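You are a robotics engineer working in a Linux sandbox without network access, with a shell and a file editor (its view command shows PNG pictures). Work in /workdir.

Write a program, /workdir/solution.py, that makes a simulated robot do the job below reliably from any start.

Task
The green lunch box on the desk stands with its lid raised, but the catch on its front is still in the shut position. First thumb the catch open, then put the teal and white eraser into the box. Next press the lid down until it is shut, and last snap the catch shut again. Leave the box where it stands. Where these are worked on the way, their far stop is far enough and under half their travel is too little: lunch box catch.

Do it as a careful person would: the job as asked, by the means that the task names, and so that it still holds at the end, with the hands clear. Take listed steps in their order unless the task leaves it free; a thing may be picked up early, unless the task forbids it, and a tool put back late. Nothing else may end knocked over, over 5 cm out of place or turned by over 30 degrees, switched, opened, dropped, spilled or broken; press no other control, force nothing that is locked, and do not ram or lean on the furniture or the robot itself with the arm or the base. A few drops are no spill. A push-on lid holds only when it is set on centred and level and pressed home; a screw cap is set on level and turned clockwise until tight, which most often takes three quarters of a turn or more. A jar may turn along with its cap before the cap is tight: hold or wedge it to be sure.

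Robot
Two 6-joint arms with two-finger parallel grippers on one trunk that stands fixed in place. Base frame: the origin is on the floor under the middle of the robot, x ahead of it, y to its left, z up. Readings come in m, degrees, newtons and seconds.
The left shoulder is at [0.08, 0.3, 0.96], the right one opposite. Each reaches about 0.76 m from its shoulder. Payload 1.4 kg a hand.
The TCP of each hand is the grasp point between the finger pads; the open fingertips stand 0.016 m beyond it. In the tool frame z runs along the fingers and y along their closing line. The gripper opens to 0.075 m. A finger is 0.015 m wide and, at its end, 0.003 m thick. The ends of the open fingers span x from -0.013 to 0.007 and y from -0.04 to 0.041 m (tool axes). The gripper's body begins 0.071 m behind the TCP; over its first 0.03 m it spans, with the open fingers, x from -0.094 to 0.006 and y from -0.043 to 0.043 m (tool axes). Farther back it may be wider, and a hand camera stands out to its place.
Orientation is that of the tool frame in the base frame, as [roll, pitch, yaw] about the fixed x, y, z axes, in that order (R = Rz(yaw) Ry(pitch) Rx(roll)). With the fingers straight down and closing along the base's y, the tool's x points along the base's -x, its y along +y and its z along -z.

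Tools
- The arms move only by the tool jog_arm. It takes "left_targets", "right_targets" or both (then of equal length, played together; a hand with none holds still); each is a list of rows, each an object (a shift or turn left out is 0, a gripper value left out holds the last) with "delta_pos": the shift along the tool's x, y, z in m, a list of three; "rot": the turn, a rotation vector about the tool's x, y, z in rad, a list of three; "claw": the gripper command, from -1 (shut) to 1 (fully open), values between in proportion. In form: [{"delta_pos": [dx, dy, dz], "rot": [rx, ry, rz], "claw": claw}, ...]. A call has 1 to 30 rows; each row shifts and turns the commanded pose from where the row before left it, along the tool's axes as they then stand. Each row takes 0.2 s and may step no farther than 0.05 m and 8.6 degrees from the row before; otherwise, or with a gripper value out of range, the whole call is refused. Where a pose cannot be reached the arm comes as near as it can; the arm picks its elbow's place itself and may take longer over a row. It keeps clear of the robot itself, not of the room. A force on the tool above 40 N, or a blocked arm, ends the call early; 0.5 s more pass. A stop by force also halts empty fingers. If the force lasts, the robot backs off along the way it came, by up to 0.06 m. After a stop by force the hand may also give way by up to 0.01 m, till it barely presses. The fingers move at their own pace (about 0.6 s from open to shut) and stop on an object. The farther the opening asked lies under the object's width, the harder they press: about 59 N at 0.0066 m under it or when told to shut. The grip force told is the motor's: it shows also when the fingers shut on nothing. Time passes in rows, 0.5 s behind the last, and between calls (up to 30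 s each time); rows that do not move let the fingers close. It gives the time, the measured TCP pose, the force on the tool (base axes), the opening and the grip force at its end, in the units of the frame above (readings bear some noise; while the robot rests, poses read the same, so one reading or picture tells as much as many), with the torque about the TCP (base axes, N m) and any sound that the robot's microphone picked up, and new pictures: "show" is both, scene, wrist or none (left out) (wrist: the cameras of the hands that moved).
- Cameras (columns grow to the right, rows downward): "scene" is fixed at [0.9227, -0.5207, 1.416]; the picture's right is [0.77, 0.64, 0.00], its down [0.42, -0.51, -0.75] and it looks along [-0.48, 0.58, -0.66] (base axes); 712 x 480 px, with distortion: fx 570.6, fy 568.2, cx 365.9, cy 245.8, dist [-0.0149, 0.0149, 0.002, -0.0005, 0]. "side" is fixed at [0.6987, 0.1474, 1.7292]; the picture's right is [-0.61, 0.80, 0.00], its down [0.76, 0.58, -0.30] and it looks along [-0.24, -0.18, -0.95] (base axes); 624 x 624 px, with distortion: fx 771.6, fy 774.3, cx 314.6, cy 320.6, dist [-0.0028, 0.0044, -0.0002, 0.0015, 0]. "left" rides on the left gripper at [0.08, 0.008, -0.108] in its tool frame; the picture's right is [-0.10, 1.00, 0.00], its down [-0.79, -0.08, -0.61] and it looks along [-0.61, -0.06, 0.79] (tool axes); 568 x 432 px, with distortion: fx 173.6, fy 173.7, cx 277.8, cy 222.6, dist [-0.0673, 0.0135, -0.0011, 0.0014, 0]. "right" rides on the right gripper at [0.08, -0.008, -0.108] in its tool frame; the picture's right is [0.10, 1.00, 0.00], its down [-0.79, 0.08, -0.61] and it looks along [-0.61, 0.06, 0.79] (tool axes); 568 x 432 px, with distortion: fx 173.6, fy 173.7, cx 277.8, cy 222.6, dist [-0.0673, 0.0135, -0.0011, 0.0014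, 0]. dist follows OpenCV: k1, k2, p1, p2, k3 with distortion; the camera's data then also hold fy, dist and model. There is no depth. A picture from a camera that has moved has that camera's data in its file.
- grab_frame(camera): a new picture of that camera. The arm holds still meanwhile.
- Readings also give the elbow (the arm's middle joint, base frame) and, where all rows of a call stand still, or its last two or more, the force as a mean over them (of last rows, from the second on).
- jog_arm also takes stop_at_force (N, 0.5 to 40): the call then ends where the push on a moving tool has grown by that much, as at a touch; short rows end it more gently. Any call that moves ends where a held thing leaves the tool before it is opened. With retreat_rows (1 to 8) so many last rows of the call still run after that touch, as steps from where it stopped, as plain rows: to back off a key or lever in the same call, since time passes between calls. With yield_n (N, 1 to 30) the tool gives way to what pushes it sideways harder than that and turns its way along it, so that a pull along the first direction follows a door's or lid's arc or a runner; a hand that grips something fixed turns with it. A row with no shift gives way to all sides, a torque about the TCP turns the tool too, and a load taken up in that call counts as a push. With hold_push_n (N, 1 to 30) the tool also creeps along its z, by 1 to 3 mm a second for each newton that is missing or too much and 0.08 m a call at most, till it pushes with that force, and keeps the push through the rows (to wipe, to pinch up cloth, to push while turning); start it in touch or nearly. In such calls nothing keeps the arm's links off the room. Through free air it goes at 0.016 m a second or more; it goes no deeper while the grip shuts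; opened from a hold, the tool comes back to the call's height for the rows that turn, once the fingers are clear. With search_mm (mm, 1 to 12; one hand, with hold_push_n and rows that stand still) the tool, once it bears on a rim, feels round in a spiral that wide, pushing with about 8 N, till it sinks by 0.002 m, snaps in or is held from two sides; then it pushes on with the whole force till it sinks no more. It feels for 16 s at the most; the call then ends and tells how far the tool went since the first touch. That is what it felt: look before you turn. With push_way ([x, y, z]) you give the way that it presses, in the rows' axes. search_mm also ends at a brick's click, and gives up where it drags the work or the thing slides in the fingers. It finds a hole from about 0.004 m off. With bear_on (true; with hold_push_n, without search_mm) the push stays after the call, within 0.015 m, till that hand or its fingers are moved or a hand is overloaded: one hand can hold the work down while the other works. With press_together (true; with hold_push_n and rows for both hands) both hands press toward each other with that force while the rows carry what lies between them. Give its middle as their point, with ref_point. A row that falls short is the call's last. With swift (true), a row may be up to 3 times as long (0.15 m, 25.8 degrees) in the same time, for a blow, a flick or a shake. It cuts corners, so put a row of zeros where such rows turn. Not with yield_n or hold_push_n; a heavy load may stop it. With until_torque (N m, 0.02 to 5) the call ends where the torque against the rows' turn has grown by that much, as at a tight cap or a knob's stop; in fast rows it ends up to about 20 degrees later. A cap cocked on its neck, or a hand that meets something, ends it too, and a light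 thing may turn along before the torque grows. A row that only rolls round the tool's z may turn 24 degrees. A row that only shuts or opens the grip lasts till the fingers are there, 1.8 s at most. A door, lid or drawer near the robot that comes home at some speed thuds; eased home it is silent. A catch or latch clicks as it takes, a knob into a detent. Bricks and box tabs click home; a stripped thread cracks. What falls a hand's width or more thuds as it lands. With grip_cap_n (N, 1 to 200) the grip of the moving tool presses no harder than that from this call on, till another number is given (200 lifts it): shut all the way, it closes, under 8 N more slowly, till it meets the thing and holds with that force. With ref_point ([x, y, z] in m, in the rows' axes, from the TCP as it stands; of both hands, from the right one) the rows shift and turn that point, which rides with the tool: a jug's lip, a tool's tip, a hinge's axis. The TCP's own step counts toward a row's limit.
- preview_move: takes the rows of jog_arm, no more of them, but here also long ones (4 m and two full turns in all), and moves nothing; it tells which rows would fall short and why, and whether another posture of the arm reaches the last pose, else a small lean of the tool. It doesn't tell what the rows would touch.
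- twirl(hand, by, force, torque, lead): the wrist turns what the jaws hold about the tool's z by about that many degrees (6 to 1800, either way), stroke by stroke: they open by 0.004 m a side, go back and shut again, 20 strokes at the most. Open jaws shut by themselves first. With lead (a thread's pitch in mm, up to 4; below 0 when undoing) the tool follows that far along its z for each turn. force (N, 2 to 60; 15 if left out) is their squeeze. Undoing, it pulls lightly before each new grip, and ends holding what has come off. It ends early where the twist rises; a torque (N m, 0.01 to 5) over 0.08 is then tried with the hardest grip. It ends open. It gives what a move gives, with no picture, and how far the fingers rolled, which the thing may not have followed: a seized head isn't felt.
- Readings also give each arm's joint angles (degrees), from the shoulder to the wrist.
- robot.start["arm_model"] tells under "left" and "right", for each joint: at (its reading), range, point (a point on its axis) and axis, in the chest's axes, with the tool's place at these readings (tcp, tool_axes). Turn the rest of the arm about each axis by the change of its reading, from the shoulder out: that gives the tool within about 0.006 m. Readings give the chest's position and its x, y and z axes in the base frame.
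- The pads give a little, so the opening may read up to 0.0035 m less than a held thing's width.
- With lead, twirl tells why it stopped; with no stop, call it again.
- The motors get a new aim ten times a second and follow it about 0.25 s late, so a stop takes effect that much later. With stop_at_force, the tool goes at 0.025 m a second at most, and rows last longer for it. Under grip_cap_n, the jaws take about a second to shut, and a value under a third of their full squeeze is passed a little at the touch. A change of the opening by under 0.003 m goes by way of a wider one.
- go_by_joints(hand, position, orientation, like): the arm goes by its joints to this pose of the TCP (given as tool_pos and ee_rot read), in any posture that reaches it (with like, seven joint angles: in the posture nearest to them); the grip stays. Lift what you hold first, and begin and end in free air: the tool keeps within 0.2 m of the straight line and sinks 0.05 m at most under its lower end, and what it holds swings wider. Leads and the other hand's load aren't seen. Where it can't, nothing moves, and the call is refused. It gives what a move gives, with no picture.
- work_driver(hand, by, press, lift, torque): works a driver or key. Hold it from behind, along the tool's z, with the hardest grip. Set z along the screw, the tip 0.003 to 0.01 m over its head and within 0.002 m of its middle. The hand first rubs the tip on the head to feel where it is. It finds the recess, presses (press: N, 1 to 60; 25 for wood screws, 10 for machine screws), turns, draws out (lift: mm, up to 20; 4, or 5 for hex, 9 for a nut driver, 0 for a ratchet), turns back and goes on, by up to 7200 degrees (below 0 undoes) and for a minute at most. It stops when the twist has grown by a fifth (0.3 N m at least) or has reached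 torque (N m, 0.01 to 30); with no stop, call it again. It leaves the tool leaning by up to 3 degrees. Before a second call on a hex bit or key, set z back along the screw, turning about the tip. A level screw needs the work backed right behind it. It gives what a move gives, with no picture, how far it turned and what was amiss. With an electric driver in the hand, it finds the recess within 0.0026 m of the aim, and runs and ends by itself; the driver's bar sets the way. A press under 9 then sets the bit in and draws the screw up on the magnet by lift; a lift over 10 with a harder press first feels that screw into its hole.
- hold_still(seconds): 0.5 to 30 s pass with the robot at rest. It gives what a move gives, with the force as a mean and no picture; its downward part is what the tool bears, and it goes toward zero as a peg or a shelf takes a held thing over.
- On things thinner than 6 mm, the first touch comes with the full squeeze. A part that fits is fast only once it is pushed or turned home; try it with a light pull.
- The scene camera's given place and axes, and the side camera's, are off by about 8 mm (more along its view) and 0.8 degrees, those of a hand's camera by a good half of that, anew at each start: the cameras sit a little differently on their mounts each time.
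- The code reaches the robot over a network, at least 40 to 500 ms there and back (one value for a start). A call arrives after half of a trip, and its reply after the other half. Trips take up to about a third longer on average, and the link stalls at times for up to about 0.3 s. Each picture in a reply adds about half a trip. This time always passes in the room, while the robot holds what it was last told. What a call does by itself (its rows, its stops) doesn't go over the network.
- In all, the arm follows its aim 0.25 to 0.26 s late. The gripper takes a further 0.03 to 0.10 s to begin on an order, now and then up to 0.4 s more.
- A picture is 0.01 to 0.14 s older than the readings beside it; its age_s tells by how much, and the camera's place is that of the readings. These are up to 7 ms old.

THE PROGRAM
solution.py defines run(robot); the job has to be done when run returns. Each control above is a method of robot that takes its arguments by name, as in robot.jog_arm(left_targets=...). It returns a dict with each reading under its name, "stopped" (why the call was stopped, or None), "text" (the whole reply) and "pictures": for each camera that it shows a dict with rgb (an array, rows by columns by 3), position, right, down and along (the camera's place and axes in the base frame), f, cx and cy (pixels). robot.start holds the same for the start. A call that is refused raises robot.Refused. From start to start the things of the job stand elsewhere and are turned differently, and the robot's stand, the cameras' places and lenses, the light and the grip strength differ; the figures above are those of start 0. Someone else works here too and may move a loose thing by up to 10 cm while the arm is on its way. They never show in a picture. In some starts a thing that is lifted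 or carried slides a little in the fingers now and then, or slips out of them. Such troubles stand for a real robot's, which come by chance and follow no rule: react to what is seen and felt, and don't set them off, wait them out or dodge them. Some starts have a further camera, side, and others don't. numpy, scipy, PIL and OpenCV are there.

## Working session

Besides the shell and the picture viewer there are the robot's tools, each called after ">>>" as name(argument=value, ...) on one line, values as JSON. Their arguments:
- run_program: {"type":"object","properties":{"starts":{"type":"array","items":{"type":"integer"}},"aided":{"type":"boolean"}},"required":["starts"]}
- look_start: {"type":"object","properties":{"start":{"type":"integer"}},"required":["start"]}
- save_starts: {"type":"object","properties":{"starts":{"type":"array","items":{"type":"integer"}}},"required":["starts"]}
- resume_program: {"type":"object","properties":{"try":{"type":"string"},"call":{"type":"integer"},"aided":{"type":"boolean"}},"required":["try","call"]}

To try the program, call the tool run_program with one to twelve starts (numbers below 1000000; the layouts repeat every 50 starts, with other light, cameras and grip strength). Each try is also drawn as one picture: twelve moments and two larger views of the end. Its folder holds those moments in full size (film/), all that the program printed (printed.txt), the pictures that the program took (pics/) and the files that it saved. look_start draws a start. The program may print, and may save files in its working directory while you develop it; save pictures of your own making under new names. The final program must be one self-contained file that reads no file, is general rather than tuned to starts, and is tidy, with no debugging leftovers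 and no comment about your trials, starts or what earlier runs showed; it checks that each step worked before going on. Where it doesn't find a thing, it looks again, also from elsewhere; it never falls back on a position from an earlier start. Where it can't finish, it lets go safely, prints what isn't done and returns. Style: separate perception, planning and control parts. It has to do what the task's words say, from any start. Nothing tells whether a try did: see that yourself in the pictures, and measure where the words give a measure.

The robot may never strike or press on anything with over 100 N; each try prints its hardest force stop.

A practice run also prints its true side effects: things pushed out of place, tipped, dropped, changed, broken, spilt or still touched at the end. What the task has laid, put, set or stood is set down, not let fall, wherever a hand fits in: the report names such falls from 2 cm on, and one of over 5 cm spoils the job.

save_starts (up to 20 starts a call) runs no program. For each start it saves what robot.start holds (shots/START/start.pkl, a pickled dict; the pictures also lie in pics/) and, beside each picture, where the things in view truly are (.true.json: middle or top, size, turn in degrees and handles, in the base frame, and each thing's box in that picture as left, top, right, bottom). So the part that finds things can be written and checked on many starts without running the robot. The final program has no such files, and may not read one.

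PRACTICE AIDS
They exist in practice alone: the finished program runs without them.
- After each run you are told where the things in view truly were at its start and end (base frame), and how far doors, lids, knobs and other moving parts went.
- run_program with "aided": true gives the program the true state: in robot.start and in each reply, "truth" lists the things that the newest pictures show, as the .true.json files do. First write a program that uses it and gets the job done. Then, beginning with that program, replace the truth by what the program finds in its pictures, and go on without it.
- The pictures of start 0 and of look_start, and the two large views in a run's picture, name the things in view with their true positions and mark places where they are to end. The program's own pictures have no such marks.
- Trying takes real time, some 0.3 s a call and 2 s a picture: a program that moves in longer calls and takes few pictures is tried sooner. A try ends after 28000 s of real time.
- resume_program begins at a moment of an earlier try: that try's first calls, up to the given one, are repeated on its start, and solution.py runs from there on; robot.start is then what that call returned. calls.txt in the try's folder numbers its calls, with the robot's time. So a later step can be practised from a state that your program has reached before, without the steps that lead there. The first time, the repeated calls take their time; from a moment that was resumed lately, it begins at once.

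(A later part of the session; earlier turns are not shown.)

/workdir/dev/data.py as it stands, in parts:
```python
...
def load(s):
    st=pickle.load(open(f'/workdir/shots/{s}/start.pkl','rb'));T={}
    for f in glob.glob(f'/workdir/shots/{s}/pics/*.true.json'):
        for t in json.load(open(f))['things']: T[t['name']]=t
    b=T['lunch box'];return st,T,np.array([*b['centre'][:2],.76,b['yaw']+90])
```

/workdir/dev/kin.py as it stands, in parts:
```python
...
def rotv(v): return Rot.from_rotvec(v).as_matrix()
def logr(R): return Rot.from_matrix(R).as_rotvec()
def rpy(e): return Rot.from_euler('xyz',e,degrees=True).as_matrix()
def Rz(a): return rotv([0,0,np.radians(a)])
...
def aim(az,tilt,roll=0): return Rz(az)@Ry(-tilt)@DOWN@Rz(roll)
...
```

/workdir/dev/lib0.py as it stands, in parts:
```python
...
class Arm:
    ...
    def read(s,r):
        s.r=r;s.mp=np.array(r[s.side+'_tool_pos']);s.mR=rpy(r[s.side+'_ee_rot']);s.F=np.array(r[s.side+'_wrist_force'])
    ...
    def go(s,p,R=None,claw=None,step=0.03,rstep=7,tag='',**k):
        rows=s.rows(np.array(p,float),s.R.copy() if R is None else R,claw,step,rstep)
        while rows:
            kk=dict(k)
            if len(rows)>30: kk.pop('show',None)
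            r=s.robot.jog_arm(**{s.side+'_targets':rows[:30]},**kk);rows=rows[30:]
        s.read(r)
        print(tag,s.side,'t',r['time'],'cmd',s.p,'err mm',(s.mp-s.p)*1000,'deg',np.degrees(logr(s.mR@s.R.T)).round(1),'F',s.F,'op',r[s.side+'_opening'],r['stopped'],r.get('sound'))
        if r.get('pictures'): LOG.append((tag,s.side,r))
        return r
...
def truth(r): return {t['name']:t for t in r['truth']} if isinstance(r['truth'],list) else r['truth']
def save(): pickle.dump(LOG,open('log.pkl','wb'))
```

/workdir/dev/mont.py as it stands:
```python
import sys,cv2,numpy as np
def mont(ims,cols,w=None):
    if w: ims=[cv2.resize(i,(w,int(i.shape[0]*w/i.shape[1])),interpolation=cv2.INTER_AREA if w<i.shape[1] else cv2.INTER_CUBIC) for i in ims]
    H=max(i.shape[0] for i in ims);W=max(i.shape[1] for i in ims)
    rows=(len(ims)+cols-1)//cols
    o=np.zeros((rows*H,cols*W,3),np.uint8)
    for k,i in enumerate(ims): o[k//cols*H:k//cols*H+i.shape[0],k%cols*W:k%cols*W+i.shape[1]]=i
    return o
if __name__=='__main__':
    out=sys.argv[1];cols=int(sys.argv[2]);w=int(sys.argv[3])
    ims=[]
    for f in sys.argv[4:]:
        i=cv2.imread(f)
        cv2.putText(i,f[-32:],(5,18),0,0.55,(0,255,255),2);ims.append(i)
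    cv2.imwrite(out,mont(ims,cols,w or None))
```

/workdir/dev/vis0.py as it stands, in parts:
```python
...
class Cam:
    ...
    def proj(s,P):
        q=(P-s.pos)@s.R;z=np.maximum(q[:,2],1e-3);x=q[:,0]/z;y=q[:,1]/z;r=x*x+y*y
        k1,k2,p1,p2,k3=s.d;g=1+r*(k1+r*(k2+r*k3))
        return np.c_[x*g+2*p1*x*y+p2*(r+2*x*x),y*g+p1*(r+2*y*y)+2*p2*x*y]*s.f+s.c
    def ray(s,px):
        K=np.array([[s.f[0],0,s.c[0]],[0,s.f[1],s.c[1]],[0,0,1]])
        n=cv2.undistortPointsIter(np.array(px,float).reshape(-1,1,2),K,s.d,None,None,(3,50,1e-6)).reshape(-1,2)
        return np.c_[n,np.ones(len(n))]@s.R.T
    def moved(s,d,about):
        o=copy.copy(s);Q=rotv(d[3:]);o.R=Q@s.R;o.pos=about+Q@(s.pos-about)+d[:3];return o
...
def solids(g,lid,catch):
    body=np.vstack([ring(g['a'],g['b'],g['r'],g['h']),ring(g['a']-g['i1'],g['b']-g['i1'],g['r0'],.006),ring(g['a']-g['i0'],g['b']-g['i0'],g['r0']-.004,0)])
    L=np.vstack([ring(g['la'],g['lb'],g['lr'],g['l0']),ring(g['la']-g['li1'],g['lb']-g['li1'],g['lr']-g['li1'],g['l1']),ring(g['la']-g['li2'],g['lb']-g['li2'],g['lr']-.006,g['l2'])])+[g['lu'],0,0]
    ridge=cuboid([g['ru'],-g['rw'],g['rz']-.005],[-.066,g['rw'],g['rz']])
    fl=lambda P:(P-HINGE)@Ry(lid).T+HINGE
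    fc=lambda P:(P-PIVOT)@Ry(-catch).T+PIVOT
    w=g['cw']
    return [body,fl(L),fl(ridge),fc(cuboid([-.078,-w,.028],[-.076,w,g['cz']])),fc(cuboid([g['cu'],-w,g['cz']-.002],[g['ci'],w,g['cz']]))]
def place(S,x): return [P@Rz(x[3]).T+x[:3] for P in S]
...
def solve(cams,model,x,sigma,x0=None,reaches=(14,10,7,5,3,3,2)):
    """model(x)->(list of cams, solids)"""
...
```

>>> run_program(starts=[0,1,3,5,10,16,24,28], aided=true)

```text
start 0: the program ran to its end; ended at 8 s after 5 calls; force stops 0; side effects: none; picture: runs/004_start0/film.png
truly, at the start (base frame, m): lunch box catch middle [0.582, -0.099, 0.807], turned to 0.0 degrees (shut 0.0, open 80.0); eraser middle [0.593, 0.167, 0.766], turned 87.0 degrees; lunch box middle [0.659, -0.086, 0.781], turned -80.0 degrees; lunch box lid middle [0.732, -0.073, 0.881], turned to 75.0 degrees (shut 0.0, open 105.0); coin middle [0.75, 0.25, 0.761], turned -90.0 degrees; tumbler middle [0.78, -0.27, 0.806], turned -90.0 degrees; sponge middle [0.77, -0.51, 0.778]; rear wheel middle [0.808, 0.41, 0.766], turned to 0.0 degrees (shut 0.0, open 360.0); toy car middle [0.815, 0.39, 0.773], turned -70.0 degrees; front wheel middle [0.822, 0.37, 0.766], turned to 0.0 degrees (shut 0.0, open 360.0)
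truly, at the end (base frame, m): lunch box catch middle [0.582, -0.099, 0.807], turned to 0.0 degrees (shut 0.0, open 80.0); eraser middle [0.593, 0.167, 0.766], turned 87.0 degrees; lunch box middle [0.659, -0.086, 0.781], turned -80.0 degrees; lunch box lid middle [0.732, -0.073, 0.881], turned to 75.0 degrees (shut 0.0, open 105.0); coin middle [0.75, 0.25, 0.761], turned -90.0 degrees; tumbler middle [0.78, -0.27, 0.806], turned -90.0 degrees; sponge middle [0.77, -0.51, 0.778]; toy car middle [0.815, 0.39, 0.773], turned -70.0 degrees; rear wheel middle [0.808, 0.41, 0.766], turned to 0.0 degrees (shut 0.0, open 360.0); front wheel middle [0.822, 0.37, 0.766], turned to 0.0 degrees (shut 0.0, open 360.0); coin middle [0.83, 0.25, 0.761], turned -90.0 degrees
truly, parts that move: lunch box catch turns from 0 (shut) to 80 (open) degrees: 0 at the start, 0 to 0 on the way, 0 at the end; lunch box lid turns from 0 (shut) to 105 (open) degrees: 75 at the start, 75 to 75 on the way, 75 at the end; rear wheel turns from 0 (shut) to 360 (open) degrees: 0 at the start, 0 to 0 on the way, 0 at the end; front wheel turns from 0 (shut) to 360 (open) degrees: 0 at the start, 0 to 0 on the way, 0 at the end
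0.075 0.0751 [0.4279, -0.3034, 0.9231] [-179.7, 24.4, 180.0] ['right', 'left']
0.049 0.0491 [0.4279, -0.3033, 0.9231] [-179.7, 24.4, 180.0] ['right', 'left']
0.0231 0.023 [0.4278, -0.3033, 0.9231] [-179.7, 24.4, 180.0] ['right', 'left']
0.0001 0.0002 [0.4278, -0.3032, 0.9231] [-179.7, 24.4, 180.0] ['right', 'left']

start 1: the program ran to its end; ended at 9 s after 5 calls; force stops 0; side effects: none; picture: runs/004_start1/film.png
truly, at the start (base frame, m): lunch box catch middle [0.441, -0.05, 0.807], turned to 0.0 degrees (shut 0.0, open 80.0); eraser middle [0.429, 0.154, 0.766], turned -130.0 degrees; lunch box middle [0.519, -0.05, 0.781], turned -90.0 degrees; lunch box lid middle [0.593, -0.05, 0.881], turned to 75.0 degrees (shut 0.0, open 105.0); front wheel middle [0.676, 0.42, 0.766], turned to 0.0 degrees (shut 0.0, open 360.0); coin middle [0.7, 0.3, 0.761], turned -90.0 degrees; toy car middle [0.669, 0.44, 0.773], turned -70.0 degrees; rear wheel middle [0.662, 0.46, 0.766], turned to 0.0 degrees (shut 0.0, open 360.0); tumbler middle [0.73, -0.22, 0.806], turned -90.0 degrees; sponge middle [0.72, -0.46, 0.778]; pencil middle [0.729, 0.14, 0.764], turned -8.0 degrees; coin middle [0.78, 0.3, 0.761], turned -90.0 degrees; letter block middle [0.779, 0.4, 0.777], turned -102.0 degrees; coin middle [0.79, 0.245, 0.761], turned -90.0 degrees; water bottle middle [0.83, -0.32, 0.866], turned -90.0 degrees; lid middle [0.83, -0.32, 0.97], turned -90.0 degrees
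truly, at the end (base frame, m): lunch box catch middle [0.441, -0.05, 0.807], turned to 0.0 degrees (shut 0.0, open 80.0); eraser middle [0.429, 0.154, 0.766], turned -130.0 degrees; lunch box middle [0.519, -0.05, 0.781], turned -90.0 degrees; lunch box lid middle [0.593, -0.05, 0.881], turned to 75.0 degrees (shut 0.0, open 105.0); coin middle [0.7, 0.3, 0.761], turned -90.0 degrees; front wheel middle [0.676, 0.42, 0.766], turned to 0.0 degrees (shut 0.0, open 360.0); toy car middle [0.669, 0.44, 0.773], turned -70.0 degrees; rear wheel middle [0.662, 0.46, 0.766], turned to 0.0 degrees (shut 0.0, open 360.0); tumbler middle [0.73, -0.22, 0.806], turned -90.0 degrees; sponge middle [0.72, -0.46, 0.778]; pencil middle [0.729, 0.14, 0.764], turned -8.0 degrees; coin middle [0.78, 0.3, 0.761], turned -90.0 degrees; letter block middle [0.779, 0.4, 0.777], turned -102.0 degrees; coin middle [0.79, 0.245, 0.761], turned -90.0 degrees; lid middle [0.83, -0.32, 0.97], turned -90.0 degrees; water bottle middle [0.83, -0.32, 0.866], turned -90.0 degrees
truly, parts that move: lunch box catch turns from 0 (shut) to 80 (open) degrees: 0 at the start, 0 to 0 on the way, 0 at the end; lunch box lid turns from 0 (shut) to 105 (open) degrees: 75 at the start, 75 to 75 on the way, 75 at the end; front wheel turns from 0 (shut) to 360 (open) degrees: 0 at the start, 0 to 0 on the way, 0 at the end; rear wheel turns from 0 (shut) to 360 (open) degrees: 0 at the start, 0 to 0 on the way, 0 at the end
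0.0751 0.0749 [0.4281, -0.2989, 0.9226] [-179.8, 24.5, -179.7] ['right', 'left']
0.0489 0.0491 [0.4281, -0.2987, 0.9225] [-179.8, 24.5, -179.7] ['right', 'left']
0.0229 0.0227 [0.428, -0.2988, 0.9225] [-179.8, 24.5, -179.7] ['right', 'left']
0.0001 0.0001 [0.428, -0.2986, 0.9225] [-179.8, 24.5, -179.7] ['right', 'left']

start 3: the program ran to its end; ended at 8 s after 5 calls; force stops 0; side effects: none; picture: runs/004_start3/film.png
truly, at the start (base frame, m): lunch box catch middle [0.531, -0.1, 0.807], turned to 0.0 degrees (shut 0.0, open 80.0); eraser middle [0.655, 0.1, 0.766], turned 101.0 degrees; lunch box middle [0.609, -0.1, 0.781], turned -90.0 degrees; lunch box lid middle [0.683, -0.1, 0.881], turned to 75.0 degrees (shut 0.0, open 105.0); coin middle [0.7, 0.25, 0.761], turned -90.0 degrees; tumbler middle [0.73, -0.27, 0.806], turned -90.0 degrees; toy car middle [0.759, 0.39, 0.773], turned -70.0 degrees; rear wheel middle [0.752, 0.41, 0.766], turned to 0.0 degrees (shut 0.0, open 360.0); front wheel middle [0.766, 0.37, 0.766], turned to 0.0 degrees (shut 0.0, open 360.0); sponge middle [0.72, -0.51, 0.778]; coin middle [0.78, 0.25, 0.761], turned -90.0 degrees; coin middle [0.79, 0.195, 0.761], turned -90.0 degrees; water bottle middle [0.83, -0.37, 0.866], turned -90.0 degrees; lid middle [0.83, -0.37, 0.97], turned -90.0 degrees
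truly, at the end (base frame, m): lunch box catch middle [0.531, -0.1, 0.807], turned to 0.0 degrees (shut 0.0, open 80.0); eraser middle [0.655, 0.1, 0.766], turned 101.0 degrees; lunch box middle [0.609, -0.1, 0.781], turned -90.0 degrees; lunch box lid middle [0.683, -0.1, 0.881], turned to 75.0 degrees (shut 0.0, open 105.0); coin middle [0.7, 0.25, 0.761], turned -90.0 degrees; tumbler middle [0.73, -0.27, 0.806], turned -90.0 degrees; toy car middle [0.759, 0.39, 0.773], turned -70.0 degrees; rear wheel middle [0.752, 0.41, 0.766], turned to 0.0 degrees (shut 0.0, open 360.0); front wheel middle [0.766, 0.37, 0.766], turned to 0.0 degrees (shut 0.0, open 360.0); sponge middle [0.72, -0.51, 0.778]; coin middle [0.78, 0.25, 0.761], turned -90.0 degrees; coin middle [0.79, 0.195, 0.761], turned -90.0 degrees; lid middle [0.83, -0.37, 0.97], turned -90.0 degrees; water bottle middle [0.83, -0.37, 0.866], turned -90.0 degrees
truly, parts that move: lunch box catch turns from 0 (shut) to 80 (open) degrees: 0 at the start, 0 to 0 on the way, 0 at the end; lunch box lid turns from 0 (shut) to 105 (open) degrees: 75 at the start, 75 to 75 on the way, 75 at the end; rear wheel turns from 0 (shut) to 360 (open) degrees: 0 at the start, 0 to 0 on the way, 0 at the end; front wheel turns from 0 (shut) to 360 (open) degrees: 0 at the start, 0 to 0 on the way, 0 at the end
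0.075 0.0751 [0.4275, -0.3011, 0.9229] [179.8, 24.3, -179.9] ['right', 'left']
0.0489 0.0489 [0.4274, -0.3014, 0.9227] [179.8, 24.4, -180.0] ['right', 'left']
0.0228 0.0231 [0.4271, -0.3012, 0.9224] [179.8, 24.5, -180.0] ['right', 'left']
0.0 0.0 [0.4271, -0.3014, 0.9223] [180.0, 24.6, -179.9] ['right', 'left']

start 5: the program ran to its end; ended at 8 s after 5 calls; force stops 0; side effects: none; picture: runs/004_start5/film.png
truly, at the start (base frame, m): lunch box catch middle [0.492, -0.05, 0.807], turned to 0.0 degrees (shut 0.0, open 80.0); eraser middle [0.462, 0.175, 0.766], turned 57.0 degrees; lunch box middle [0.57, -0.05, 0.781], turned -90.0 degrees; lunch box lid middle [0.644, -0.05, 0.881], turned to 75.0 degrees (shut 0.0, open 105.0); coin middle [0.7, 0.3, 0.761], turned -90.0 degrees; tumbler middle [0.73, -0.22, 0.806], turned -90.0 degrees; toy car middle [0.72, 0.44, 0.773], turned -70.0 degrees; front wheel middle [0.727, 0.42, 0.766], turned to 0.0 degrees (shut 0.0, open 360.0); rear wheel middle [0.713, 0.46, 0.766], turned to 0.0 degrees (shut 0.0, open 360.0); sponge middle [0.72, -0.46, 0.778]; coin middle [0.78, 0.3, 0.761], turned -90.0 degrees; coin middle [0.79, 0.245, 0.761], turned -90.0 degrees; pencil middle [0.78, 0.14, 0.764], turned -8.0 degrees; water bottle middle [0.83, -0.32, 0.866], turned -90.0 degrees; lid middle [0.83, -0.32, 0.97], turned -90.0 degrees
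truly, at the end (base frame, m): lunch box catch middle [0.492, -0.05, 0.807], turned to 0.0 degrees (shut 0.0, open 80.0); eraser middle [0.462, 0.175, 0.766], turned 57.0 degrees; lunch box middle [0.57, -0.05, 0.781], turned -90.0 degrees; lunch box lid middle [0.644, -0.05, 0.881], turned to 75.0 degrees (shut 0.0, open 105.0); coin middle [0.7, 0.3, 0.761], turned -90.0 degrees; tumbler middle [0.73, -0.22, 0.806], turned -90.0 degrees; toy car middle [0.72, 0.44, 0.773], turned -70.0 degrees; front wheel middle [0.727, 0.42, 0.766], turned to 0.0 degrees (shut 0.0, open 360.0); rear wheel middle [0.713, 0.46, 0.766], turned to 0.0 degrees (shut 0.0, open 360.0); sponge middle [0.72, -0.46, 0.778]; coin middle [0.78, 0.3, 0.761], turned -90.0 degrees; coin middle [0.79, 0.245, 0.761], turned -90.0 degrees; lid middle [0.83, -0.32, 0.97], turned -90.0 degrees; water bottle middle [0.83, -0.32, 0.866], turned -90.0 degrees; pencil middle [0.78, 0.14, 0.764], turned -8.0 degrees; letter block middle [0.83, 0.4, 0.777], turned -102.0 degrees
truly, parts that move: lunch box catch turns from 0 (shut) to 80 (open) degrees: 0 at the start, 0 to 0 on the way, 0 at the end; lunch box lid turns from 0 (shut) to 105 (open) degrees: 75 at the start, 75 to 75 on the way, 75 at the end; front wheel turns from 0 (shut) to 360 (open) degrees: 0 at the start, 0 to 0 on the way, 0 at the end; rear wheel turns from 0 (shut) to 360 (open) degrees: 0 at the start, 0 to 0 on the way, 0 at the end
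0.0749 0.0752 [0.425, -0.2997, 0.9227] [-179.8, 24.5, -179.8] ['right', 'left']
0.0488 0.049 [0.425, -0.2996, 0.9231] [-179.8, 24.6, -179.8] ['right', 'left']
0.023 0.023 [0.424, -0.2998, 0.9221] [-179.8, 24.4, -179.8] ['right', 'left']
0.0 0.0 [0.4232, -0.2994, 0.9221] [-179.8, 24.5, -179.8] ['right', 'left']

start 10: the program ran to its end; ended at 9 s after 5 calls; force stops 0; side effects: none; picture: runs/004_start10/film.png
truly, at the start (base frame, m): lunch box catch middle [0.522, -0.179, 0.807], turned to 0.0 degrees (shut 0.0, open 80.0); eraser middle [0.49, -0.01, 0.766], turned -97.0 degrees; lunch box middle [0.6, -0.179, 0.781], turned -90.0 degrees; lunch box lid middle [0.674, -0.179, 0.881], turned to 75.0 degrees (shut 0.0, open 105.0); rear wheel middle [0.743, 0.331, 0.766], turned to 0.0 degrees (shut 0.0, open 360.0); toy car middle [0.75, 0.311, 0.773], turned -70.0 degrees; front wheel middle [0.757, 0.291, 0.766], turned to 0.0 degrees (shut 0.0, open 360.0); coin middle [0.75, 0.2, 0.761], turned -90.0 degrees; tumbler middle [0.78, -0.32, 0.806], turned -90.0 degrees
truly, at the end (base frame, m): lunch box catch middle [0.522, -0.179, 0.807], turned to 0.0 degrees (shut 0.0, open 80.0); eraser middle [0.49, -0.01, 0.766], turned -97.0 degrees; lunch box middle [0.6, -0.179, 0.781], turned -90.0 degrees; lunch box lid middle [0.674, -0.179, 0.881], turned to 75.0 degrees (shut 0.0, open 105.0); rear wheel middle [0.743, 0.331, 0.766], turned to 0.0 degrees (shut 0.0, open 360.0); toy car middle [0.75, 0.311, 0.773], turned -70.0 degrees; front wheel middle [0.757, 0.291, 0.766], turned to 0.0 degrees (shut 0.0, open 360.0); tumbler middle [0.78, -0.32, 0.806], turned -90.0 degrees; coin middle [0.75, 0.2, 0.761], turned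 -90.0 degrees; coin middle [0.83, 0.2, 0.761], turned -90.0 degrees
truly, parts that move: lunch box catch turns from 0 (shut) to 80 (open) degrees: 0 at the start, 0 to 0 on the way, 0 at the end; lunch box lid turns from 0 (shut) to 105 (open) degrees: 75 at the start, 75 to 75 on the way, 75 at the end; rear wheel turns from 0 (shut) to 360 (open) degrees: 0 at the start, 0 to 0 on the way, 0 at the end; front wheel turns from 0 (shut) to 360 (open) degrees: 0 at the start, 0 to 0 on the way, 0 at the end
0.0748 0.0746 [0.429, -0.2988, 0.9233] [180.0, 24.1, -179.8] ['right', 'left']
0.0493 0.049 [0.4284, -0.2985, 0.9225] [179.9, 24.5, -180.0] ['right', 'left']
0.0232 0.0229 [0.4284, -0.2986, 0.9225] [179.9, 24.5, -180.0] ['right', 'left']
0.0 0.0001 [0.4284, -0.2986, 0.9226] [179.9, 24.5, -180.0] ['right', 'left']

start 16: the program ran to its end; ended at 9 s after 5 calls; force stops 0; side effects: none; picture: runs/004_start16/film.png
truly, at the start (base frame, m): lunch box catch middle [0.465, -0.104, 0.807], turned to 0.0 degrees (shut 0.0, open 80.0); eraser middle [0.668, 0.051, 0.766], turned 57.0 degrees; lunch box middle [0.542, -0.12, 0.781], turned -102.0 degrees; lunch box lid middle [0.614, -0.135, 0.881], turned to 75.0 degrees (shut 0.0, open 105.0); rear wheel middle [0.743, 0.369, 0.766], turned to 0.0 degrees (shut 0.0, open 360.0); toy car middle [0.75, 0.349, 0.773], turned -70.0 degrees; coin middle [0.75, 0.25, 0.761], turned -90.0 degrees; front wheel middle [0.757, 0.329, 0.766], turned to 0.0 degrees (shut 0.0, open 360.0); tumbler middle [0.78, -0.27, 0.806], turned -90.0 degrees
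truly, at the end (base frame, m): lunch box catch middle [0.465, -0.104, 0.807], turned to 0.0 degrees (shut 0.0, open 80.0); eraser middle [0.668, 0.051, 0.766], turned 57.0 degrees; lunch box middle [0.542, -0.12, 0.781], turned -102.0 degrees; lunch box lid middle [0.614, -0.135, 0.881], turned to 75.0 degrees (shut 0.0, open 105.0); rear wheel middle [0.743, 0.369, 0.766], turned to 0.0 degrees (shut 0.0, open 360.0); toy car middle [0.75, 0.349, 0.773], turned -70.0 degrees; coin middle [0.75, 0.25, 0.761], turned -90.0 degrees; front wheel middle [0.757, 0.329, 0.766], turned to 0.0 degrees (shut 0.0, open 360.0); tumbler middle [0.78, -0.27, 0.806], turned -90.0 degrees; sponge middle [0.77, -0.51, 0.778]; coin middle [0.83, 0.25, 0.761], turned -90.0 degrees
truly, parts that move: lunch box catch turns from 0 (shut) to 80 (open) degrees: 0 at the start, 0 to 0 on the way, 0 at the end; lunch box lid turns from 0 (shut) to 105 (open) degrees: 75 at the start, 75 to 75 on the way, 75 at the end; rear wheel turns from 0 (shut) to 360 (open) degrees: 0 at the start, 0 to 0 on the way, 0 at the end; front wheel turns from 0 (shut) to 360 (open) degrees: 0 at the start, 0 to 0 on the way, 0 at the end
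0.0749 0.0749 [0.4277, -0.3032, 0.9225] [-179.9, 24.2, 179.9] ['right', 'left']
0.0492 0.0491 [0.4279, -0.3028, 0.9222] [-179.9, 24.3, -180.0] ['right', 'left']
0.0228 0.0229 [0.4279, -0.3025, 0.9225] [-179.8, 24.4, -179.9] ['right', 'left']
0.0 0.0001 [0.4278, -0.3029, 0.9224] [179.9, 24.4, 179.9] ['right', 'left']

start 24: the program ran to its end; ended at 8 s after 5 calls; force stops 0; side effects: none; picture: runs/004_start24/film.png
truly, at the start (base frame, m): lunch box catch middle [0.382, -0.131, 0.807], turned to 0.0 degrees (shut 0.0, open 80.0); eraser middle [0.526, 0.101, 0.766], turned -46.0 degrees; lunch box middle [0.459, -0.146, 0.781], turned -101.0 degrees; lunch box lid middle [0.531, -0.16, 0.881], turned to 75.0 degrees (shut 0.0, open 105.0); toy car middle [0.657, 0.39, 0.773], turned -70.0 degrees; rear wheel middle [0.65, 0.41, 0.766], turned to 0.0 degrees (shut 0.0, open 360.0); front wheel middle [0.664, 0.37, 0.766], turned to 0.0 degrees (shut 0.0, open 360.0); coin middle [0.7, 0.25, 0.761], turned -90.0 degrees; letter block middle [0.767, 0.35, 0.777], turned -102.0 degrees; pencil middle [0.717, 0.09, 0.764], turned -8.0 degrees; coin middle [0.78, 0.25, 0.761], turned -90.0 degrees; coin middle [0.79, 0.195, 0.761], turned -90.0 degrees; tumbler middle [0.73, -0.27, 0.806], turned -90.0 degrees; baseball cap middle [0.749, 0.537, 0.811], turned -65.0 degrees
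truly, at the end (base frame, m): lunch box catch middle [0.382, -0.131, 0.807], turned to 0.0 degrees (shut 0.0, open 80.0); eraser middle [0.526, 0.101, 0.766], turned -46.0 degrees; lunch box middle [0.459, -0.146, 0.781], turned -101.0 degrees; lunch box lid middle [0.531, -0.16, 0.881], turned to 75.0 degrees (shut 0.0, open 105.0); toy car middle [0.657, 0.39, 0.773], turned -70.0 degrees; front wheel middle [0.664, 0.37, 0.766], turned to 0.0 degrees (shut 0.0, open 360.0); rear wheel middle [0.65, 0.41, 0.766], turned to 0.0 degrees (shut 0.0, open 360.0); coin middle [0.7, 0.25, 0.761], turned -90.0 degrees; letter block middle [0.767, 0.35, 0.777], turned -102.0 degrees; pencil middle [0.717, 0.09, 0.764], turned -8.0 degrees; coin middle [0.78, 0.25, 0.761], turned -90.0 degrees; coin middle [0.79, 0.195, 0.761], turned -90.0 degrees; tumbler middle [0.73, -0.27, 0.806], turned -90.0 degrees; baseball cap middle [0.749, 0.537, 0.811], turned -65.0 degrees
truly, parts that move: lunch box catch turns from 0 (shut) to 80 (open) degrees: 0 at the start, 0 to 0 on the way, 0 at the end; lunch box lid turns from 0 (shut) to 105 (open) degrees: 75 at the start, 75 to 75 on the way, 75 at the end; rear wheel turns from 0 (shut) to 360 (open) degrees: 0 at the start, 0 to 0 on the way, 0 at the end; front wheel turns from 0 (shut) to 360 (open) degrees: 0 at the start, 0 to 0 on the way, 0 at the end
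0.0751 0.0748 [0.3368, -0.2974, 0.924] [179.9, 24.4, -180.0] ['right', 'left']
0.049 0.0489 [0.3372, -0.2972, 0.9241] [179.9, 24.6, -180.0] ['right', 'left']
0.0232 0.0228 [0.3369, -0.2973, 0.9243] [179.9, 24.7, -180.0] ['right', 'left']
0.0 0.0001 [0.3367, -0.2972, 0.9239] [179.9, 24.6, -180.0] ['right', 'left']

start 28: the program ran to its end; ended at 9 s after 5 calls; force stops 0; side effects: none; picture: runs/004_start28/film.png
truly, at the start (base frame, m): lunch box catch middle [0.373, -0.147, 0.807], turned to 0.0 degrees (shut 0.0, open 80.0); eraser middle [0.508, 0.116, 0.766], turned 86.0 degrees; lunch box middle [0.45, -0.133, 0.781], turned -80.0 degrees; lunch box lid middle [0.523, -0.12, 0.881], turned to 75.0 degrees (shut 0.0, open 105.0); toy car middle [0.604, 0.39, 0.773], turned -70.0 degrees; front wheel middle [0.611, 0.37, 0.766], turned to 0.0 degrees (shut 0.0, open 360.0); rear wheel middle [0.597, 0.41, 0.766], turned to 0.0 degrees (shut 0.0, open 360.0); coin middle [0.65, 0.25, 0.761], turned -90.0 degrees; tumbler middle [0.68, -0.27, 0.806], turned -90.0 degrees; letter block middle [0.714, 0.35, 0.777], turned -102.0 degrees; pencil middle [0.664, 0.09, 0.764], turned -8.0 degrees; sponge middle [0.67, -0.51, 0.778]; coin middle [0.73, 0.25, 0.761], turned -90.0 degrees; coin middle [0.74, 0.195, 0.761], turned -90.0 degrees; water bottle middle [0.78, -0.37, 0.866], turned -90.0 degrees; notebook middle [0.679, -0.05, 0.766], turned -86.0 degrees
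truly, at the end (base frame, m): lunch box catch middle [0.373, -0.147, 0.807], turned to 0.0 degrees (shut 0.0, open 80.0); eraser middle [0.508, 0.116, 0.766], turned 86.0 degrees; lunch box middle [0.45, -0.133, 0.781], turned -80.0 degrees; lunch box lid middle [0.523, -0.12, 0.881], turned to 75.0 degrees (shut 0.0, open 105.0); toy car middle [0.604, 0.39, 0.773], turned -70.0 degrees; front wheel middle [0.611, 0.37, 0.766], turned to 0.0 degrees (shut 0.0, open 360.0); rear wheel middle [0.597, 0.41, 0.766], turned to 0.0 degrees (shut 0.0, open 360.0); tumbler middle [0.68, -0.27, 0.806], turned -90.0 degrees; coin middle [0.65, 0.25, 0.761], turned -90.0 degrees; letter block middle [0.714, 0.35, 0.777], turned -102.0 degrees; sponge middle [0.67, -0.51, 0.778]; coin middle [0.73, 0.25, 0.761], turned -90.0 degrees; pencil middle [0.664, 0.09, 0.764], turned -8.0 degrees; lid middle [0.78, -0.37, 0.97], turned -90.0 degrees; water bottle middle [0.78, -0.37, 0.866], turned -90.0 degrees; coin middle [0.74, 0.195, 0.761], turned -90.0 degrees
truly, parts that move: lunch box catch turns from 0 (shut) to 80 (open) degrees: 0 at the start, 0 to 0 on the way, 0 at the end; lunch box lid turns from 0 (shut) to 105 (open) degrees: 75 at the start, 75 to 75 on the way, 75 at the end; front wheel turns from 0 (shut) to 360 (open) degrees: 0 at the start, 0 to 0 on the way, 0 at the end; rear wheel turns from 0 (shut) to 360 (open) degrees: 0 at the start, 0 to 0 on the way, 0 at the end
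0.0751 0.0753 [0.4292, -0.2985, 0.9226] [179.9, 24.5, -180.0] ['right', 'left']
0.049 0.049 [0.4292, -0.2985, 0.9226] [179.9, 24.5, -180.0] ['right', 'left']
0.023 0.0232 [0.4291, -0.2985, 0.9226] [179.9, 24.5, -180.0] ['right', 'left']
0.0003 0.0 [0.4291, -0.2985, 0.9226] [179.9, 24.5, -180.0] ['right', 'left']
```

```bash
cd /workdir; cat > dev/t4.py <<'E'
import sys,pickle,time,glob;sys.path.insert(0,'dev')
from vis0 import *
from mont import mont
np.set_printoptions(precision=1,suppress=True,linewidth=200)
def toolcam(r,side):
    c=Cam(r['pictures'][side]);R=rpy(r[side+'_ee_rot']);c.pos=R.T@(c.pos-r[side+'_tool_pos']);c.R=R.T@c.R;return c
L=pickle.load(open('runs/003_start8/log.pkl','rb'));c=toolcam(L[6][2],'right');print(c.pos*1000,c.R)
def hit(px,ax,val):
    d=c.ray([px])[0];return c.pos+d*(val-c.pos[ax])/d[ax]
if __name__=='__main__':
  for px in [(329.6,202.8),(324.4,218),(324.8,316),(331.2,206),(376,290)]: print('R in',hit(px,1,.0375)*1000)
  for px in [(230.4,194.8),(233.2,204.8),(223.6,286),(228.8,198),(183,285)]: print('L in',hit(px,1,-.0375)*1000)
  for px in [(329.6,202.8),(344,216),(406,277),(414.8,292),(230.4,194.8),(216,212),(150,268),(138,286)]: print('out',hit(px,0,.006)*1000)
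E
python3 dev/t4.py
```

```text
[  79.2   -7.9 -106.1] [[ 0.1 -0.8 -0.6]
 [ 1.   0.1  0.1]
 [-0.  -0.6  0.8]]
R in [15.7 37.5  5.6]
R in [ 1.1 37.5  6.2]
R in [-43.   37.5 -51.5]
R in [15.9 37.5  0.9]
R in [ 20.4  37.5 -69.1]
L in [ 12.6 -37.5  10.5]
L in [ -0.6 -37.5  17.4]
L in [-41.8 -37.5 -32.8]
L in [ 12.9 -37.5   5.2]
L in [ 19.3 -37.5 -70.7]
out [ 6.  44.5 22.7]
out [ 6.  51.6  4. ]
out [  6.   70.6 -51.5]
out [  6.   70.  -60.6]
out [  6.  -40.4  22.1]
out [  6.  -45.1  -4.1]
out [  6.  -63.7 -55.2]
out [  6.  -63.6 -65.2]
```

```bash
cd /workdir; cat > dev/t5.py <<'E'
import sys,pickle,time,glob;sys.path.insert(0,'dev')
from vis0 import *
from mont import mont
from scipy.optimize import least_squares
np.set_printoptions(precision=1,suppress=True,linewidth=200)
def toolcam(r,side):
    c=Cam(r['pictures'][side]);R=rpy(r[side+'_ee_rot']);c.pos=R.T@(c.pos-r[side+'_tool_pos']);c.R=R.T@c.R;return c
L=pickle.load(open('runs/003_start8/log.pkl','rb'));c=toolcam(L[6][2],'right')
obs={'apex':[(1,.075,524,57),(-1,.075,276,37),(1,.038,466,53),(-1,.038,336,42)],
'far1':[(1,.075,511,88),(-1,.075,283,66),(1,.038,455,83),(-1,.038,341,70)],
'far2':[(1,.075,512,280),(-1,.075,259,255),(1,.038,455,275),(-1,.038,319,260)],
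'nearb':[(1,.075,640,275),(-1,.075,158,262),(1,.038,541,275),(-1,.038,265,270),(1,0,431,278),(-1,0,385,278)],
'out1':[(1,.075,575,108),(-1,.075,228,90),(1,.038,500,110),(-1,.038,302,98),(1,0,425,104),(-1,0,380,100)],
'out2':[(1,.075,715,243),(1,.038,628,243),(1,0,530,240),(-1,0,292,220),(-1,.075,82,208)],
'out3':[(1,.075,737,280),(1,.038,647,278),(1,0,542,278),(-1,0,276,272),(-1,.038,158,268)]}
K=list(obs)
def f(x):
    cc=c.moved(np.r_[x[-6:]],c.pos);r=[x[-6:-3]/.003,x[-3:]/.005]
    for i,k in enumerate(K):
        for s,o,X,Y in obs[k]: r.append(cc.proj(np.array([[x[3*i],s*(o/2+x[3*i+1]),x[3*i+2]]]))[0]-[120+(X+.5)/2.5-.5,180+(Y+.5)/2.5-.5])
    return np.concatenate(r)
o=least_squares(f,np.r_[np.tile([0,0,-.02],len(K)),np.zeros(6)],loss='soft_l1')
for i,k in enumerate(K): print(k,o.x[3*i:3*i+3]*1000)
print(o.x[-6:]*1000,o.fun.std())
E
python3 dev/t5.py
```

```text
apex [12.8  1.1 10.6]
far1 [ 2.6 -0.7  9.5]
far2 [-39.2   1.6 -32.3]
nearb [ 12.5   4.2 -66.1]
out1 [ 14.9   5.9 -20.4]
out2 [ 16.   21.  -59.4]
out3 [ 14.2  22.4 -66.7]
[-0.  -0.9 -0.  -4.7 -0.   4.5] 1.1817768498379442
```

```bash
cd /workdir; cat > dev/t6.py <<'E'
import sys,pickle,time,glob;sys.path.insert(0,'dev')
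from vis0 import *
from mont import mont
np.set_printoptions(precision=1,suppress=True,linewidth=200)
def toolcam(r,side):
    c=Cam(r['pictures'][side]);R=rpy(r[side+'_ee_rot']);c.pos=R.T@(c.pos-r[side+'_tool_pos']);c.R=R.T@c.R;return c
V=np.array([[2.6,-.7,9.5],[-39.2,1.6,-32.3],[12.8,2,10.6],[14.9,5.9,-20.4],[16,21,-59.4]])/1000+[-.004,0,.003]
SEG=[(0,1,14),(2,3,6),(3,4,10)]
def samples(V,op,dt=0):
    P=np.vstack([V[a]+(V[b]-V[a])*(np.linspace(.08,.92,n)[:,None]+dt) for a,b,n in SEG])+[0,op/2,0]
    return np.vstack([P,P*[1,-1,1]])
def profiles(cam,V,op,reach):
    p=cam.proj(samples(V,op));t=cam.proj(samples(V,op,.01))-p;t/=np.linalg.norm(t,axis=1)[:,None];n=np.c_[t[:,1],-t[:,0]]
    s=np.arange(-reach,reach+.01,.5);X=p[:,None]+s[None,:,None]*n[:,None]
    g=np.stack([gaussian_filter1d(map_coordinates(np.sqrt(cam.rgb[...,k].astype(float)+5),[X[...,1],X[...,0]],order=1),1.5,axis=1,order=1) for k in range(3)])
    return p,n,s,np.linalg.norm(g,axis=0)
def search(cams,ops,V):
    ax=np.arange(-.012,.0121,.001);D=np.stack(np.meshgrid(ax,ax,ax),-1).reshape(-1,3);sc=0
    for cam,op in zip(cams,ops):
        p,n,s,g=profiles(cam,V,op,30);g=g/(g+.15)
        J=np.array([((cam.proj(samples(V,op)-1e-3*v)-p)*n).sum(1)/1e-3 for v in np.eye(3)])
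        j=np.clip(np.round((D@J+30)*2).astype(int),0,len(s)-1);sc=sc+g[np.arange(len(p)),j].mean(1)
    return np.r_[D[sc.argmax()],0,0,0],sc.max()/len(cams)
sets=[]
for f in sorted(glob.glob('runs/004_*/log.pkl')):
    L=pickle.load(open(f,'rb'))
    for side in('left','right'): sets.append(([toolcam(r,side) for _,_,r in L[1:4]],[r[side+'_opening'] for _,_,r in L[1:4]]))
sig=np.array([.004]*3+[.005]*3);V0=V.copy()
for it in range(8):
    if it in(0,3): R=[search(c,o,V) for c,o in sets];D=[r[0] for r in R];print(np.array([r[1] for r in R])*100)
    H=np.eye(V.size)/.004**2;b=(V-V0).ravel()/.004**2;st=[];med=[]
    for i,(cams,ops) in enumerate(sets):
        M=[]
        for cam,op in zip(cams,ops):
            p,n,s,g=profiles(cam.moved(D[i],cam.pos),V,op,5);j=np.clip((g*np.exp(-.5*(s/2.5)**2)).argmax(1),1,len(s)-2);k=np.arange(len(p))
            a,bb,c=g[k,j-1],g[k,j],g[k,j+1];off=np.clip(.5*(a-c)/np.minimum(a-2*bb+c,-1e-6),-1,1)
            M.append((n,p+(s[j]+.5*off)[:,None]*n,bb/(bb+.15)))
        f=lambda V,d:np.concatenate([((cam.moved(d,cam.pos).proj(samples(V,op))-e)*n).sum(1) for cam,op,(n,e,w) in zip(cams,ops,M)])
        r=f(V,D[i]);A=np.array([(f(V+1e-4*v.reshape(-1,3),D[i])-r)/1e-4 for v in np.eye(V.size)]).T;B=np.array([(f(V,D[i]+1e-4*v)-r)/1e-4 for v in np.eye(6)]).T
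        w=np.concatenate([m[2] for m in M])**2/(1+(r/.7)**2);Hb=B.T@(B*w[:,None])+np.diag(1/sig**2);C=A.T@(B*w[:,None]);gb=B.T@(w*r)+D[i]/sig**2
        H+=A.T@(A*w[:,None])-C@np.linalg.solve(Hb,C.T);b+=A.T@(w*r)-C@np.linalg.solve(Hb,gb);st.append((Hb,C,gb));med.append(np.median(abs(r)))
    dv=-np.linalg.solve(H,b);V=V+dv.reshape(-1,3)
    for i,(Hb,C,gb) in enumerate(st): D[i]=D[i]-np.linalg.solve(Hb,gb+C.T@dv)
    print(np.mean(med),V.ravel()*1000)
print(np.array(D).T*1000);print(np.array(med)*10);print(np.mean(D,0)*1000,np.std(D,0)*1000)
ims=[]
for i in (0,3,4,9,10,15):
    cam=sets[i][0][1];op=sets[i][1][1];im=cv2.resize(cam.rgb[...,::-1],None,fx=2.5,fy=2.5,interpolation=cv2.INTER_CUBIC)
    for p in cam.moved(D[i],cam.pos).proj(samples(V,op)): cv2.circle(im,tuple(((p+.5)*2.5-.5).round().astype(int).tolist()),1,(0,0,255),-1)
    ims.append(im[440:780,380:1020])
cv2.imwrite('dev/m1.png',mont(ims,2))
E
time python3 dev/t6.py
```

```text
[64.1 79.1 68.7 72.5 62.1 73.3 70.4 67.7 77.9 75.  71.8 69.5 59.4 71.6 55.3 71.4]
0.6013734762370859 [ -3.6  -0.6  14.7 -45.1   1.7 -27.4   6.4   2.4  13.5   6.9   7.  -13.2   8.4  23.2 -55.6]
0.3850789605991685 [ -3.7  -0.5  14.8 -44.8   1.7 -27.7   6.2   2.6  13.7   6.1   7.3 -12.4   7.5  24.  -55.4]
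0.32438037256055596 [ -3.8  -0.5  14.8 -44.7   1.7 -27.8   6.1   2.7  13.7   5.9   7.5 -12.2   7.2  24.3 -55.3]
[68.4 81.2 71.9 74.1 63.  74.9 70.7 70.8 79.5 77.8 74.  70.4 62.1 72.6 58.2 73.9]
0.5296216820127713 [ -3.8  -0.5  14.8 -44.7   1.7 -27.9   6.1   2.7  13.7   5.8   7.6 -12.2   7.1  24.3 -55.3]
0.3392996170705728 [ -3.8  -0.5  14.8 -44.6   1.7 -28.    6.1   2.7  13.8   5.8   7.6 -12.2   7.   24.4 -55.2]
0.3152738946520901 [ -3.8  -0.5  14.8 -44.6   1.7 -28.    6.    2.7  13.8   5.8   7.6 -12.2   7.   24.4 -55.2]
0.30720244814357056 [ -3.8  -0.5  14.8 -44.6   1.7 -28.    6.    2.7  13.8   5.8   7.6 -12.2   7.   24.4 -55.2]
0.3086556260090165 [ -3.8  -0.5  14.8 -44.6   1.7 -28.    6.    2.7  13.8   5.8   7.5 -12.1   7.   24.4 -55.2]
[[ 0.8 -4.5 -0.1  2.4  4.9 -2.2  2.4  4.6 -5.7  5.  -7.4  2.2  2.2  5.7  2.3  4. ]
 [ 2.   1.7 -4.4  2.3 -3.9  2.4  8.6  0.7  3.1 -4.1  3.3  1.8  1.1 -1.4  0.7  1. ]
 [ 3.5  1.   2.1 -1.7 -3.7 -0.4 -3.1  0.9 10.6 -7.3  5.8 -9.5 -0.9 -3.3 -0.8 -3.4]
 [ 2.4 -2.2 -3.8 -2.  -0.1 -3.1 -0.1  3.5  2.3  0.2  1.2 -0.4 -0.8 -6.2  0.4 -3.3]
 [-1.4 -1.6 -0.1  2.7  1.4  0.8 -0.3 -1.1  2.7  1.3 -1.7 -0.1 -0.9  0.8 -0.9 -0.4]
 [ 0.1  1.8  4.   3.3  2.8  4.7 -0.6 -0.6 -4.8 -2.8  2.8  1.5  0.5  2.7 -1.6  3. ]]
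[3.3 2.1 3.1 4.2 4.5 3.3 2.5 2.2 2.1 2.3 3.4 2.7 2.9 3.1 4.1 3.4]
[ 1.   0.9 -0.6 -0.7  0.1  1. ] [3.9 3.1 4.7 2.5 1.4 2.5]
real	0m8.711s
user	0m10.679s
sys	0m0.802s
```

View /workdir/dev/m1.png

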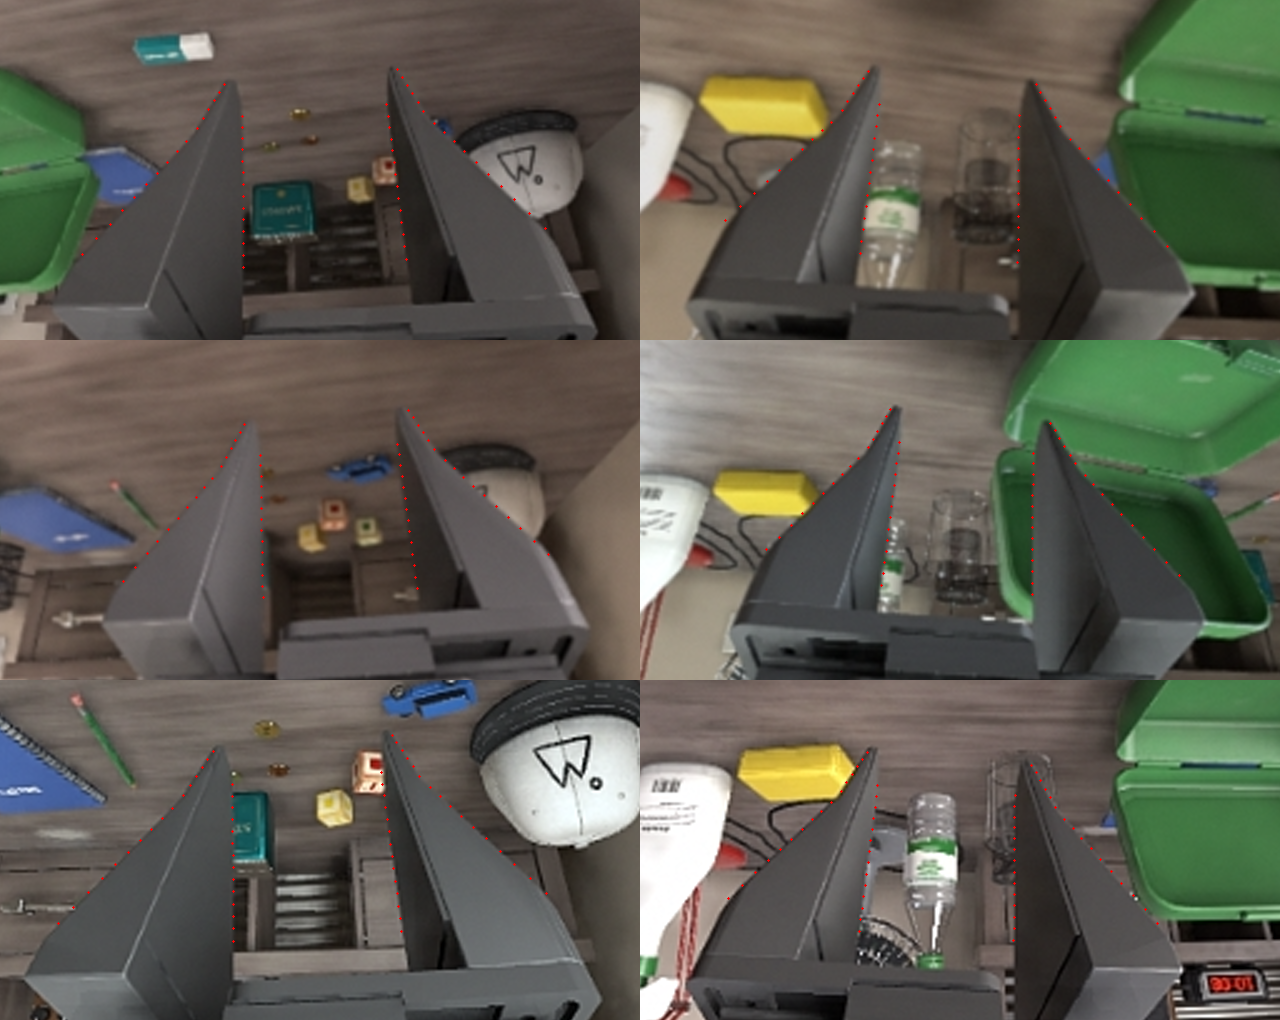

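```bash
cd /workdir; cat > dev/lib1.py <<'E'
G={'a': 69.0, 'b': 105.0, 'r': 24.9, 'h': 43.0, 'i1': 6.1, 'i0': 9.1, 'r0': 23.8, 'la': 68.5, 'lb': 105.0, 'lr': 25.3, 'l0': 45.2, 'l1': 68.2, 'li1': 2.9, 'l2': 73.8, 'li2': 10.6, 'lu': -1.2, 'ru': -75.3, 'rz': 52.2, 'rw': 32.7, 'cu': -85.8, 'cz': 59.4, 'cw': 15.8, 'ci': -71.2}
G={k:v/1000 for k,v in G.items()}
FV=np.array([-3.8,-.5,14.8,-44.6,1.7,-28,6,2.7,13.8,5.8,7.5,-12.1,7,24.4,-55.2]).reshape(-1,3)/1000
SEG=[(0,1,14),(2,3,6),(3,4,10)]
def toolcam(r,side):
    c=Cam(r['pictures'][side]);R=rpy(r[side+'_ee_rot']);c.pos=R.T@(c.pos-r[side+'_tool_pos']);c.R=R.T@c.R;return c
def samples(op,dt=0):
    V=FV;P=np.vstack([V[a]+(V[b]-V[a])*(np.linspace(.08,.92,n)[:,None]+dt) for a,b,n in SEG])+[0,op/2,0]
    return np.vstack([P,P*[1,-1,1]])
def profiles(cam,op,reach):
    p=cam.proj(samples(op));t=cam.proj(samples(op,.01))-p;t/=np.linalg.norm(t,axis=1)[:,None];n=np.c_[t[:,1],-t[:,0]]
    s=np.arange(-reach,reach+.01,.5);X=p[:,None]+s[None,:,None]*n[:,None]
    g=np.stack([gaussian_filter1d(map_coordinates(np.sqrt(cam.rgb[...,k].astype(float)+5),[X[...,1],X[...,0]],order=1),1.5,axis=1,order=1) for k in range(3)])
    return p,n,s,np.linalg.norm(g,axis=0)
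def mount(cams,ops):
    d=np.zeros(6)
    for span,step in((.016,.001),(.003,.00025)):
        ax=np.arange(-span,span+1e-6,step);D=np.stack(np.meshgrid(ax,ax,ax),-1).reshape(-1,3);sc=0
        for cam,op in zip(cams,ops):
            cam=cam.moved(d,cam.pos);p,n,s,g=profiles(cam,op,40);g=g/(g+.15)
            J=np.array([((cam.proj(samples(op)-1e-3*v)-p)*n).sum(1)/1e-3 for v in np.eye(3)])
            j=np.clip(np.round((D@J+40)*2).astype(int),0,len(s)-1);sc=sc+g[np.arange(len(p)),j].mean(1)
        d[:3]+=D[sc.argmax()]
    return d,sc.max()/len(cams)
TIP=np.array([0.002,0,0.016])
class VArm(Arm):
    def __init__(s,robot,side):
        super().__init__(robot,side);s.dp=np.zeros(3);s.dR=np.eye(3);s.lid=75;s.catch=0
    def calib(s):
        rs=[s.go(s.p,claw=c,show='wrist',tag='cal') for c in (0.8,0.1,-0.6)]
        cams=[toolcam(r,s.side) for r in rs];d,sc=mount(cams,[r[s.side+'_opening'] for r in rs]);s.cam=cams[0].moved(d,cams[0].pos);print('mount',d*1000,sc)
    def true(s):
        R=s.dR@s.mR;return s.mp+s.dp,R
    def look(s,r=None,tag=''):
        r=r or s.go(s.p,show='wrist',tag='look')
        T=truth(r);b=T.get('lunch box');
        if b: s.x=np.array([*b['centre'][:2],.76,b['yaw']+90])
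        if 'lunch box lid' in T: s.lid=T['lunch box lid']['now']
        if 'lunch box catch' in T: s.catch=T['lunch box catch']['now']
        p,R=s.true();cam=copy.copy(s.cam);cam.rgb=r['pictures'][s.side]['rgb'];cam.pos=p+R@cam.pos;cam.R=R@cam.R
        S=place(solids(G,s.lid,s.catch),s.x)
        d,res,M=solve([cam],lambda d:([cam.moved(d,p)],[S]),np.zeros(6),[.01]*3+[.05]*3,reaches=(25,20,14,10,7,5,3,3,2))
        s.dp=s.dp+d[:3];s.dR=rotv(d[3:])@s.dR
        print('  LOOK',tag,'tip',(s.tip()*1000).round(1),'dp',(s.dp*1000).round(1),'dR',np.degrees(logr(s.dR)).round(1),'n',len(res),'med',np.median(abs(res)).round(2),'| box',b and (b['centre'],b['yaw'],b['tilt']),'lid',s.lid,'catch',s.catch)
    def tip(s):
        p,R=s.true();return Rz(s.x[3]).T@(p+R@TIP-s.x[:3])
    def W(s,q): return s.x[:3]+Rz(s.x[3])@np.array(q,float)
    def to(s,q,R=None,inc=False,**k):
        """tip to box-frame point"""
        R=s.dR@s.R if R is None else R
        p=s.W(q)-R@TIP-s.dp
        if inc: p=p+s.p-s.mp
        return s.go(p,s.dR.T@R,**k)
    def init(s,r):
        b=truth(r)['lunch box'];s.x=np.array([*b['centre'][:2],.76,b['yaw']+90])
E
python3 - <<'E'
import re
p='/workdir/dev/lib0.py';s=open(p).read()
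s=s.replace("""print(tag,s.side,'t',r['time'],'cmd',s.p,'err mm',(s.mp-s.p)*1000,'deg',np.degrees(logr(s.mR@s.R.T)).round(1),'F',s.F,'op',r[s.side+'_opening'],r['stopped'],r.get('sound'))""",
"""extra={k:v for k,v in r.items() if not k.startswith(('left','right','chest')) and k not in('text','time','truth','pictures') and v}
        if tag not in('cal','look') or extra: print(tag,s.side[0],r['time'],'lag',((s.mp-s.p)*1000).round(1),'F',s.F,'op',r[s.side+'_opening'],extra or '')""")
open(p,'w').write(s)
E
cat > dev/mk.sh <<'E'
cd /workdir; cat dev/kin.py dev/vis0.py dev/lib0.py dev/lib1.py $1 | grep -v '^from kin' > solution.py
E
cat > dev/e3.py <<'E'
def run(robot):
    a=VArm(robot,'right');a.init(robot.start);yaw=a.x[3]
    a.go(a.p+[0,0,0.04]);R=aim(yaw,25)
    a.to([-.11,0,.13],R);a.calib()
    a.look(a.to([-.06,0,.09],R,claw=-1,show='wrist'))
    a.look(a.to([-.055,0,.07],R,show='wrist',step=.01))
    a.look(a.to([-.058,0,.050],R,inc=True,show='wrist',step=.005))
    a.look(a.to([-.060,0,.049],R,inc=True,show='wrist',step=.005))
    for i in range(12):
        a.look(a.go(a.p+Rz(yaw)@[-.003,0,0],show='wrist'))
    a.look(a.go(a.p+[0,0,.03],show='both'))
    save()
E
sh dev/mk.sh dev/e3.py
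```

```text
(no output)
```

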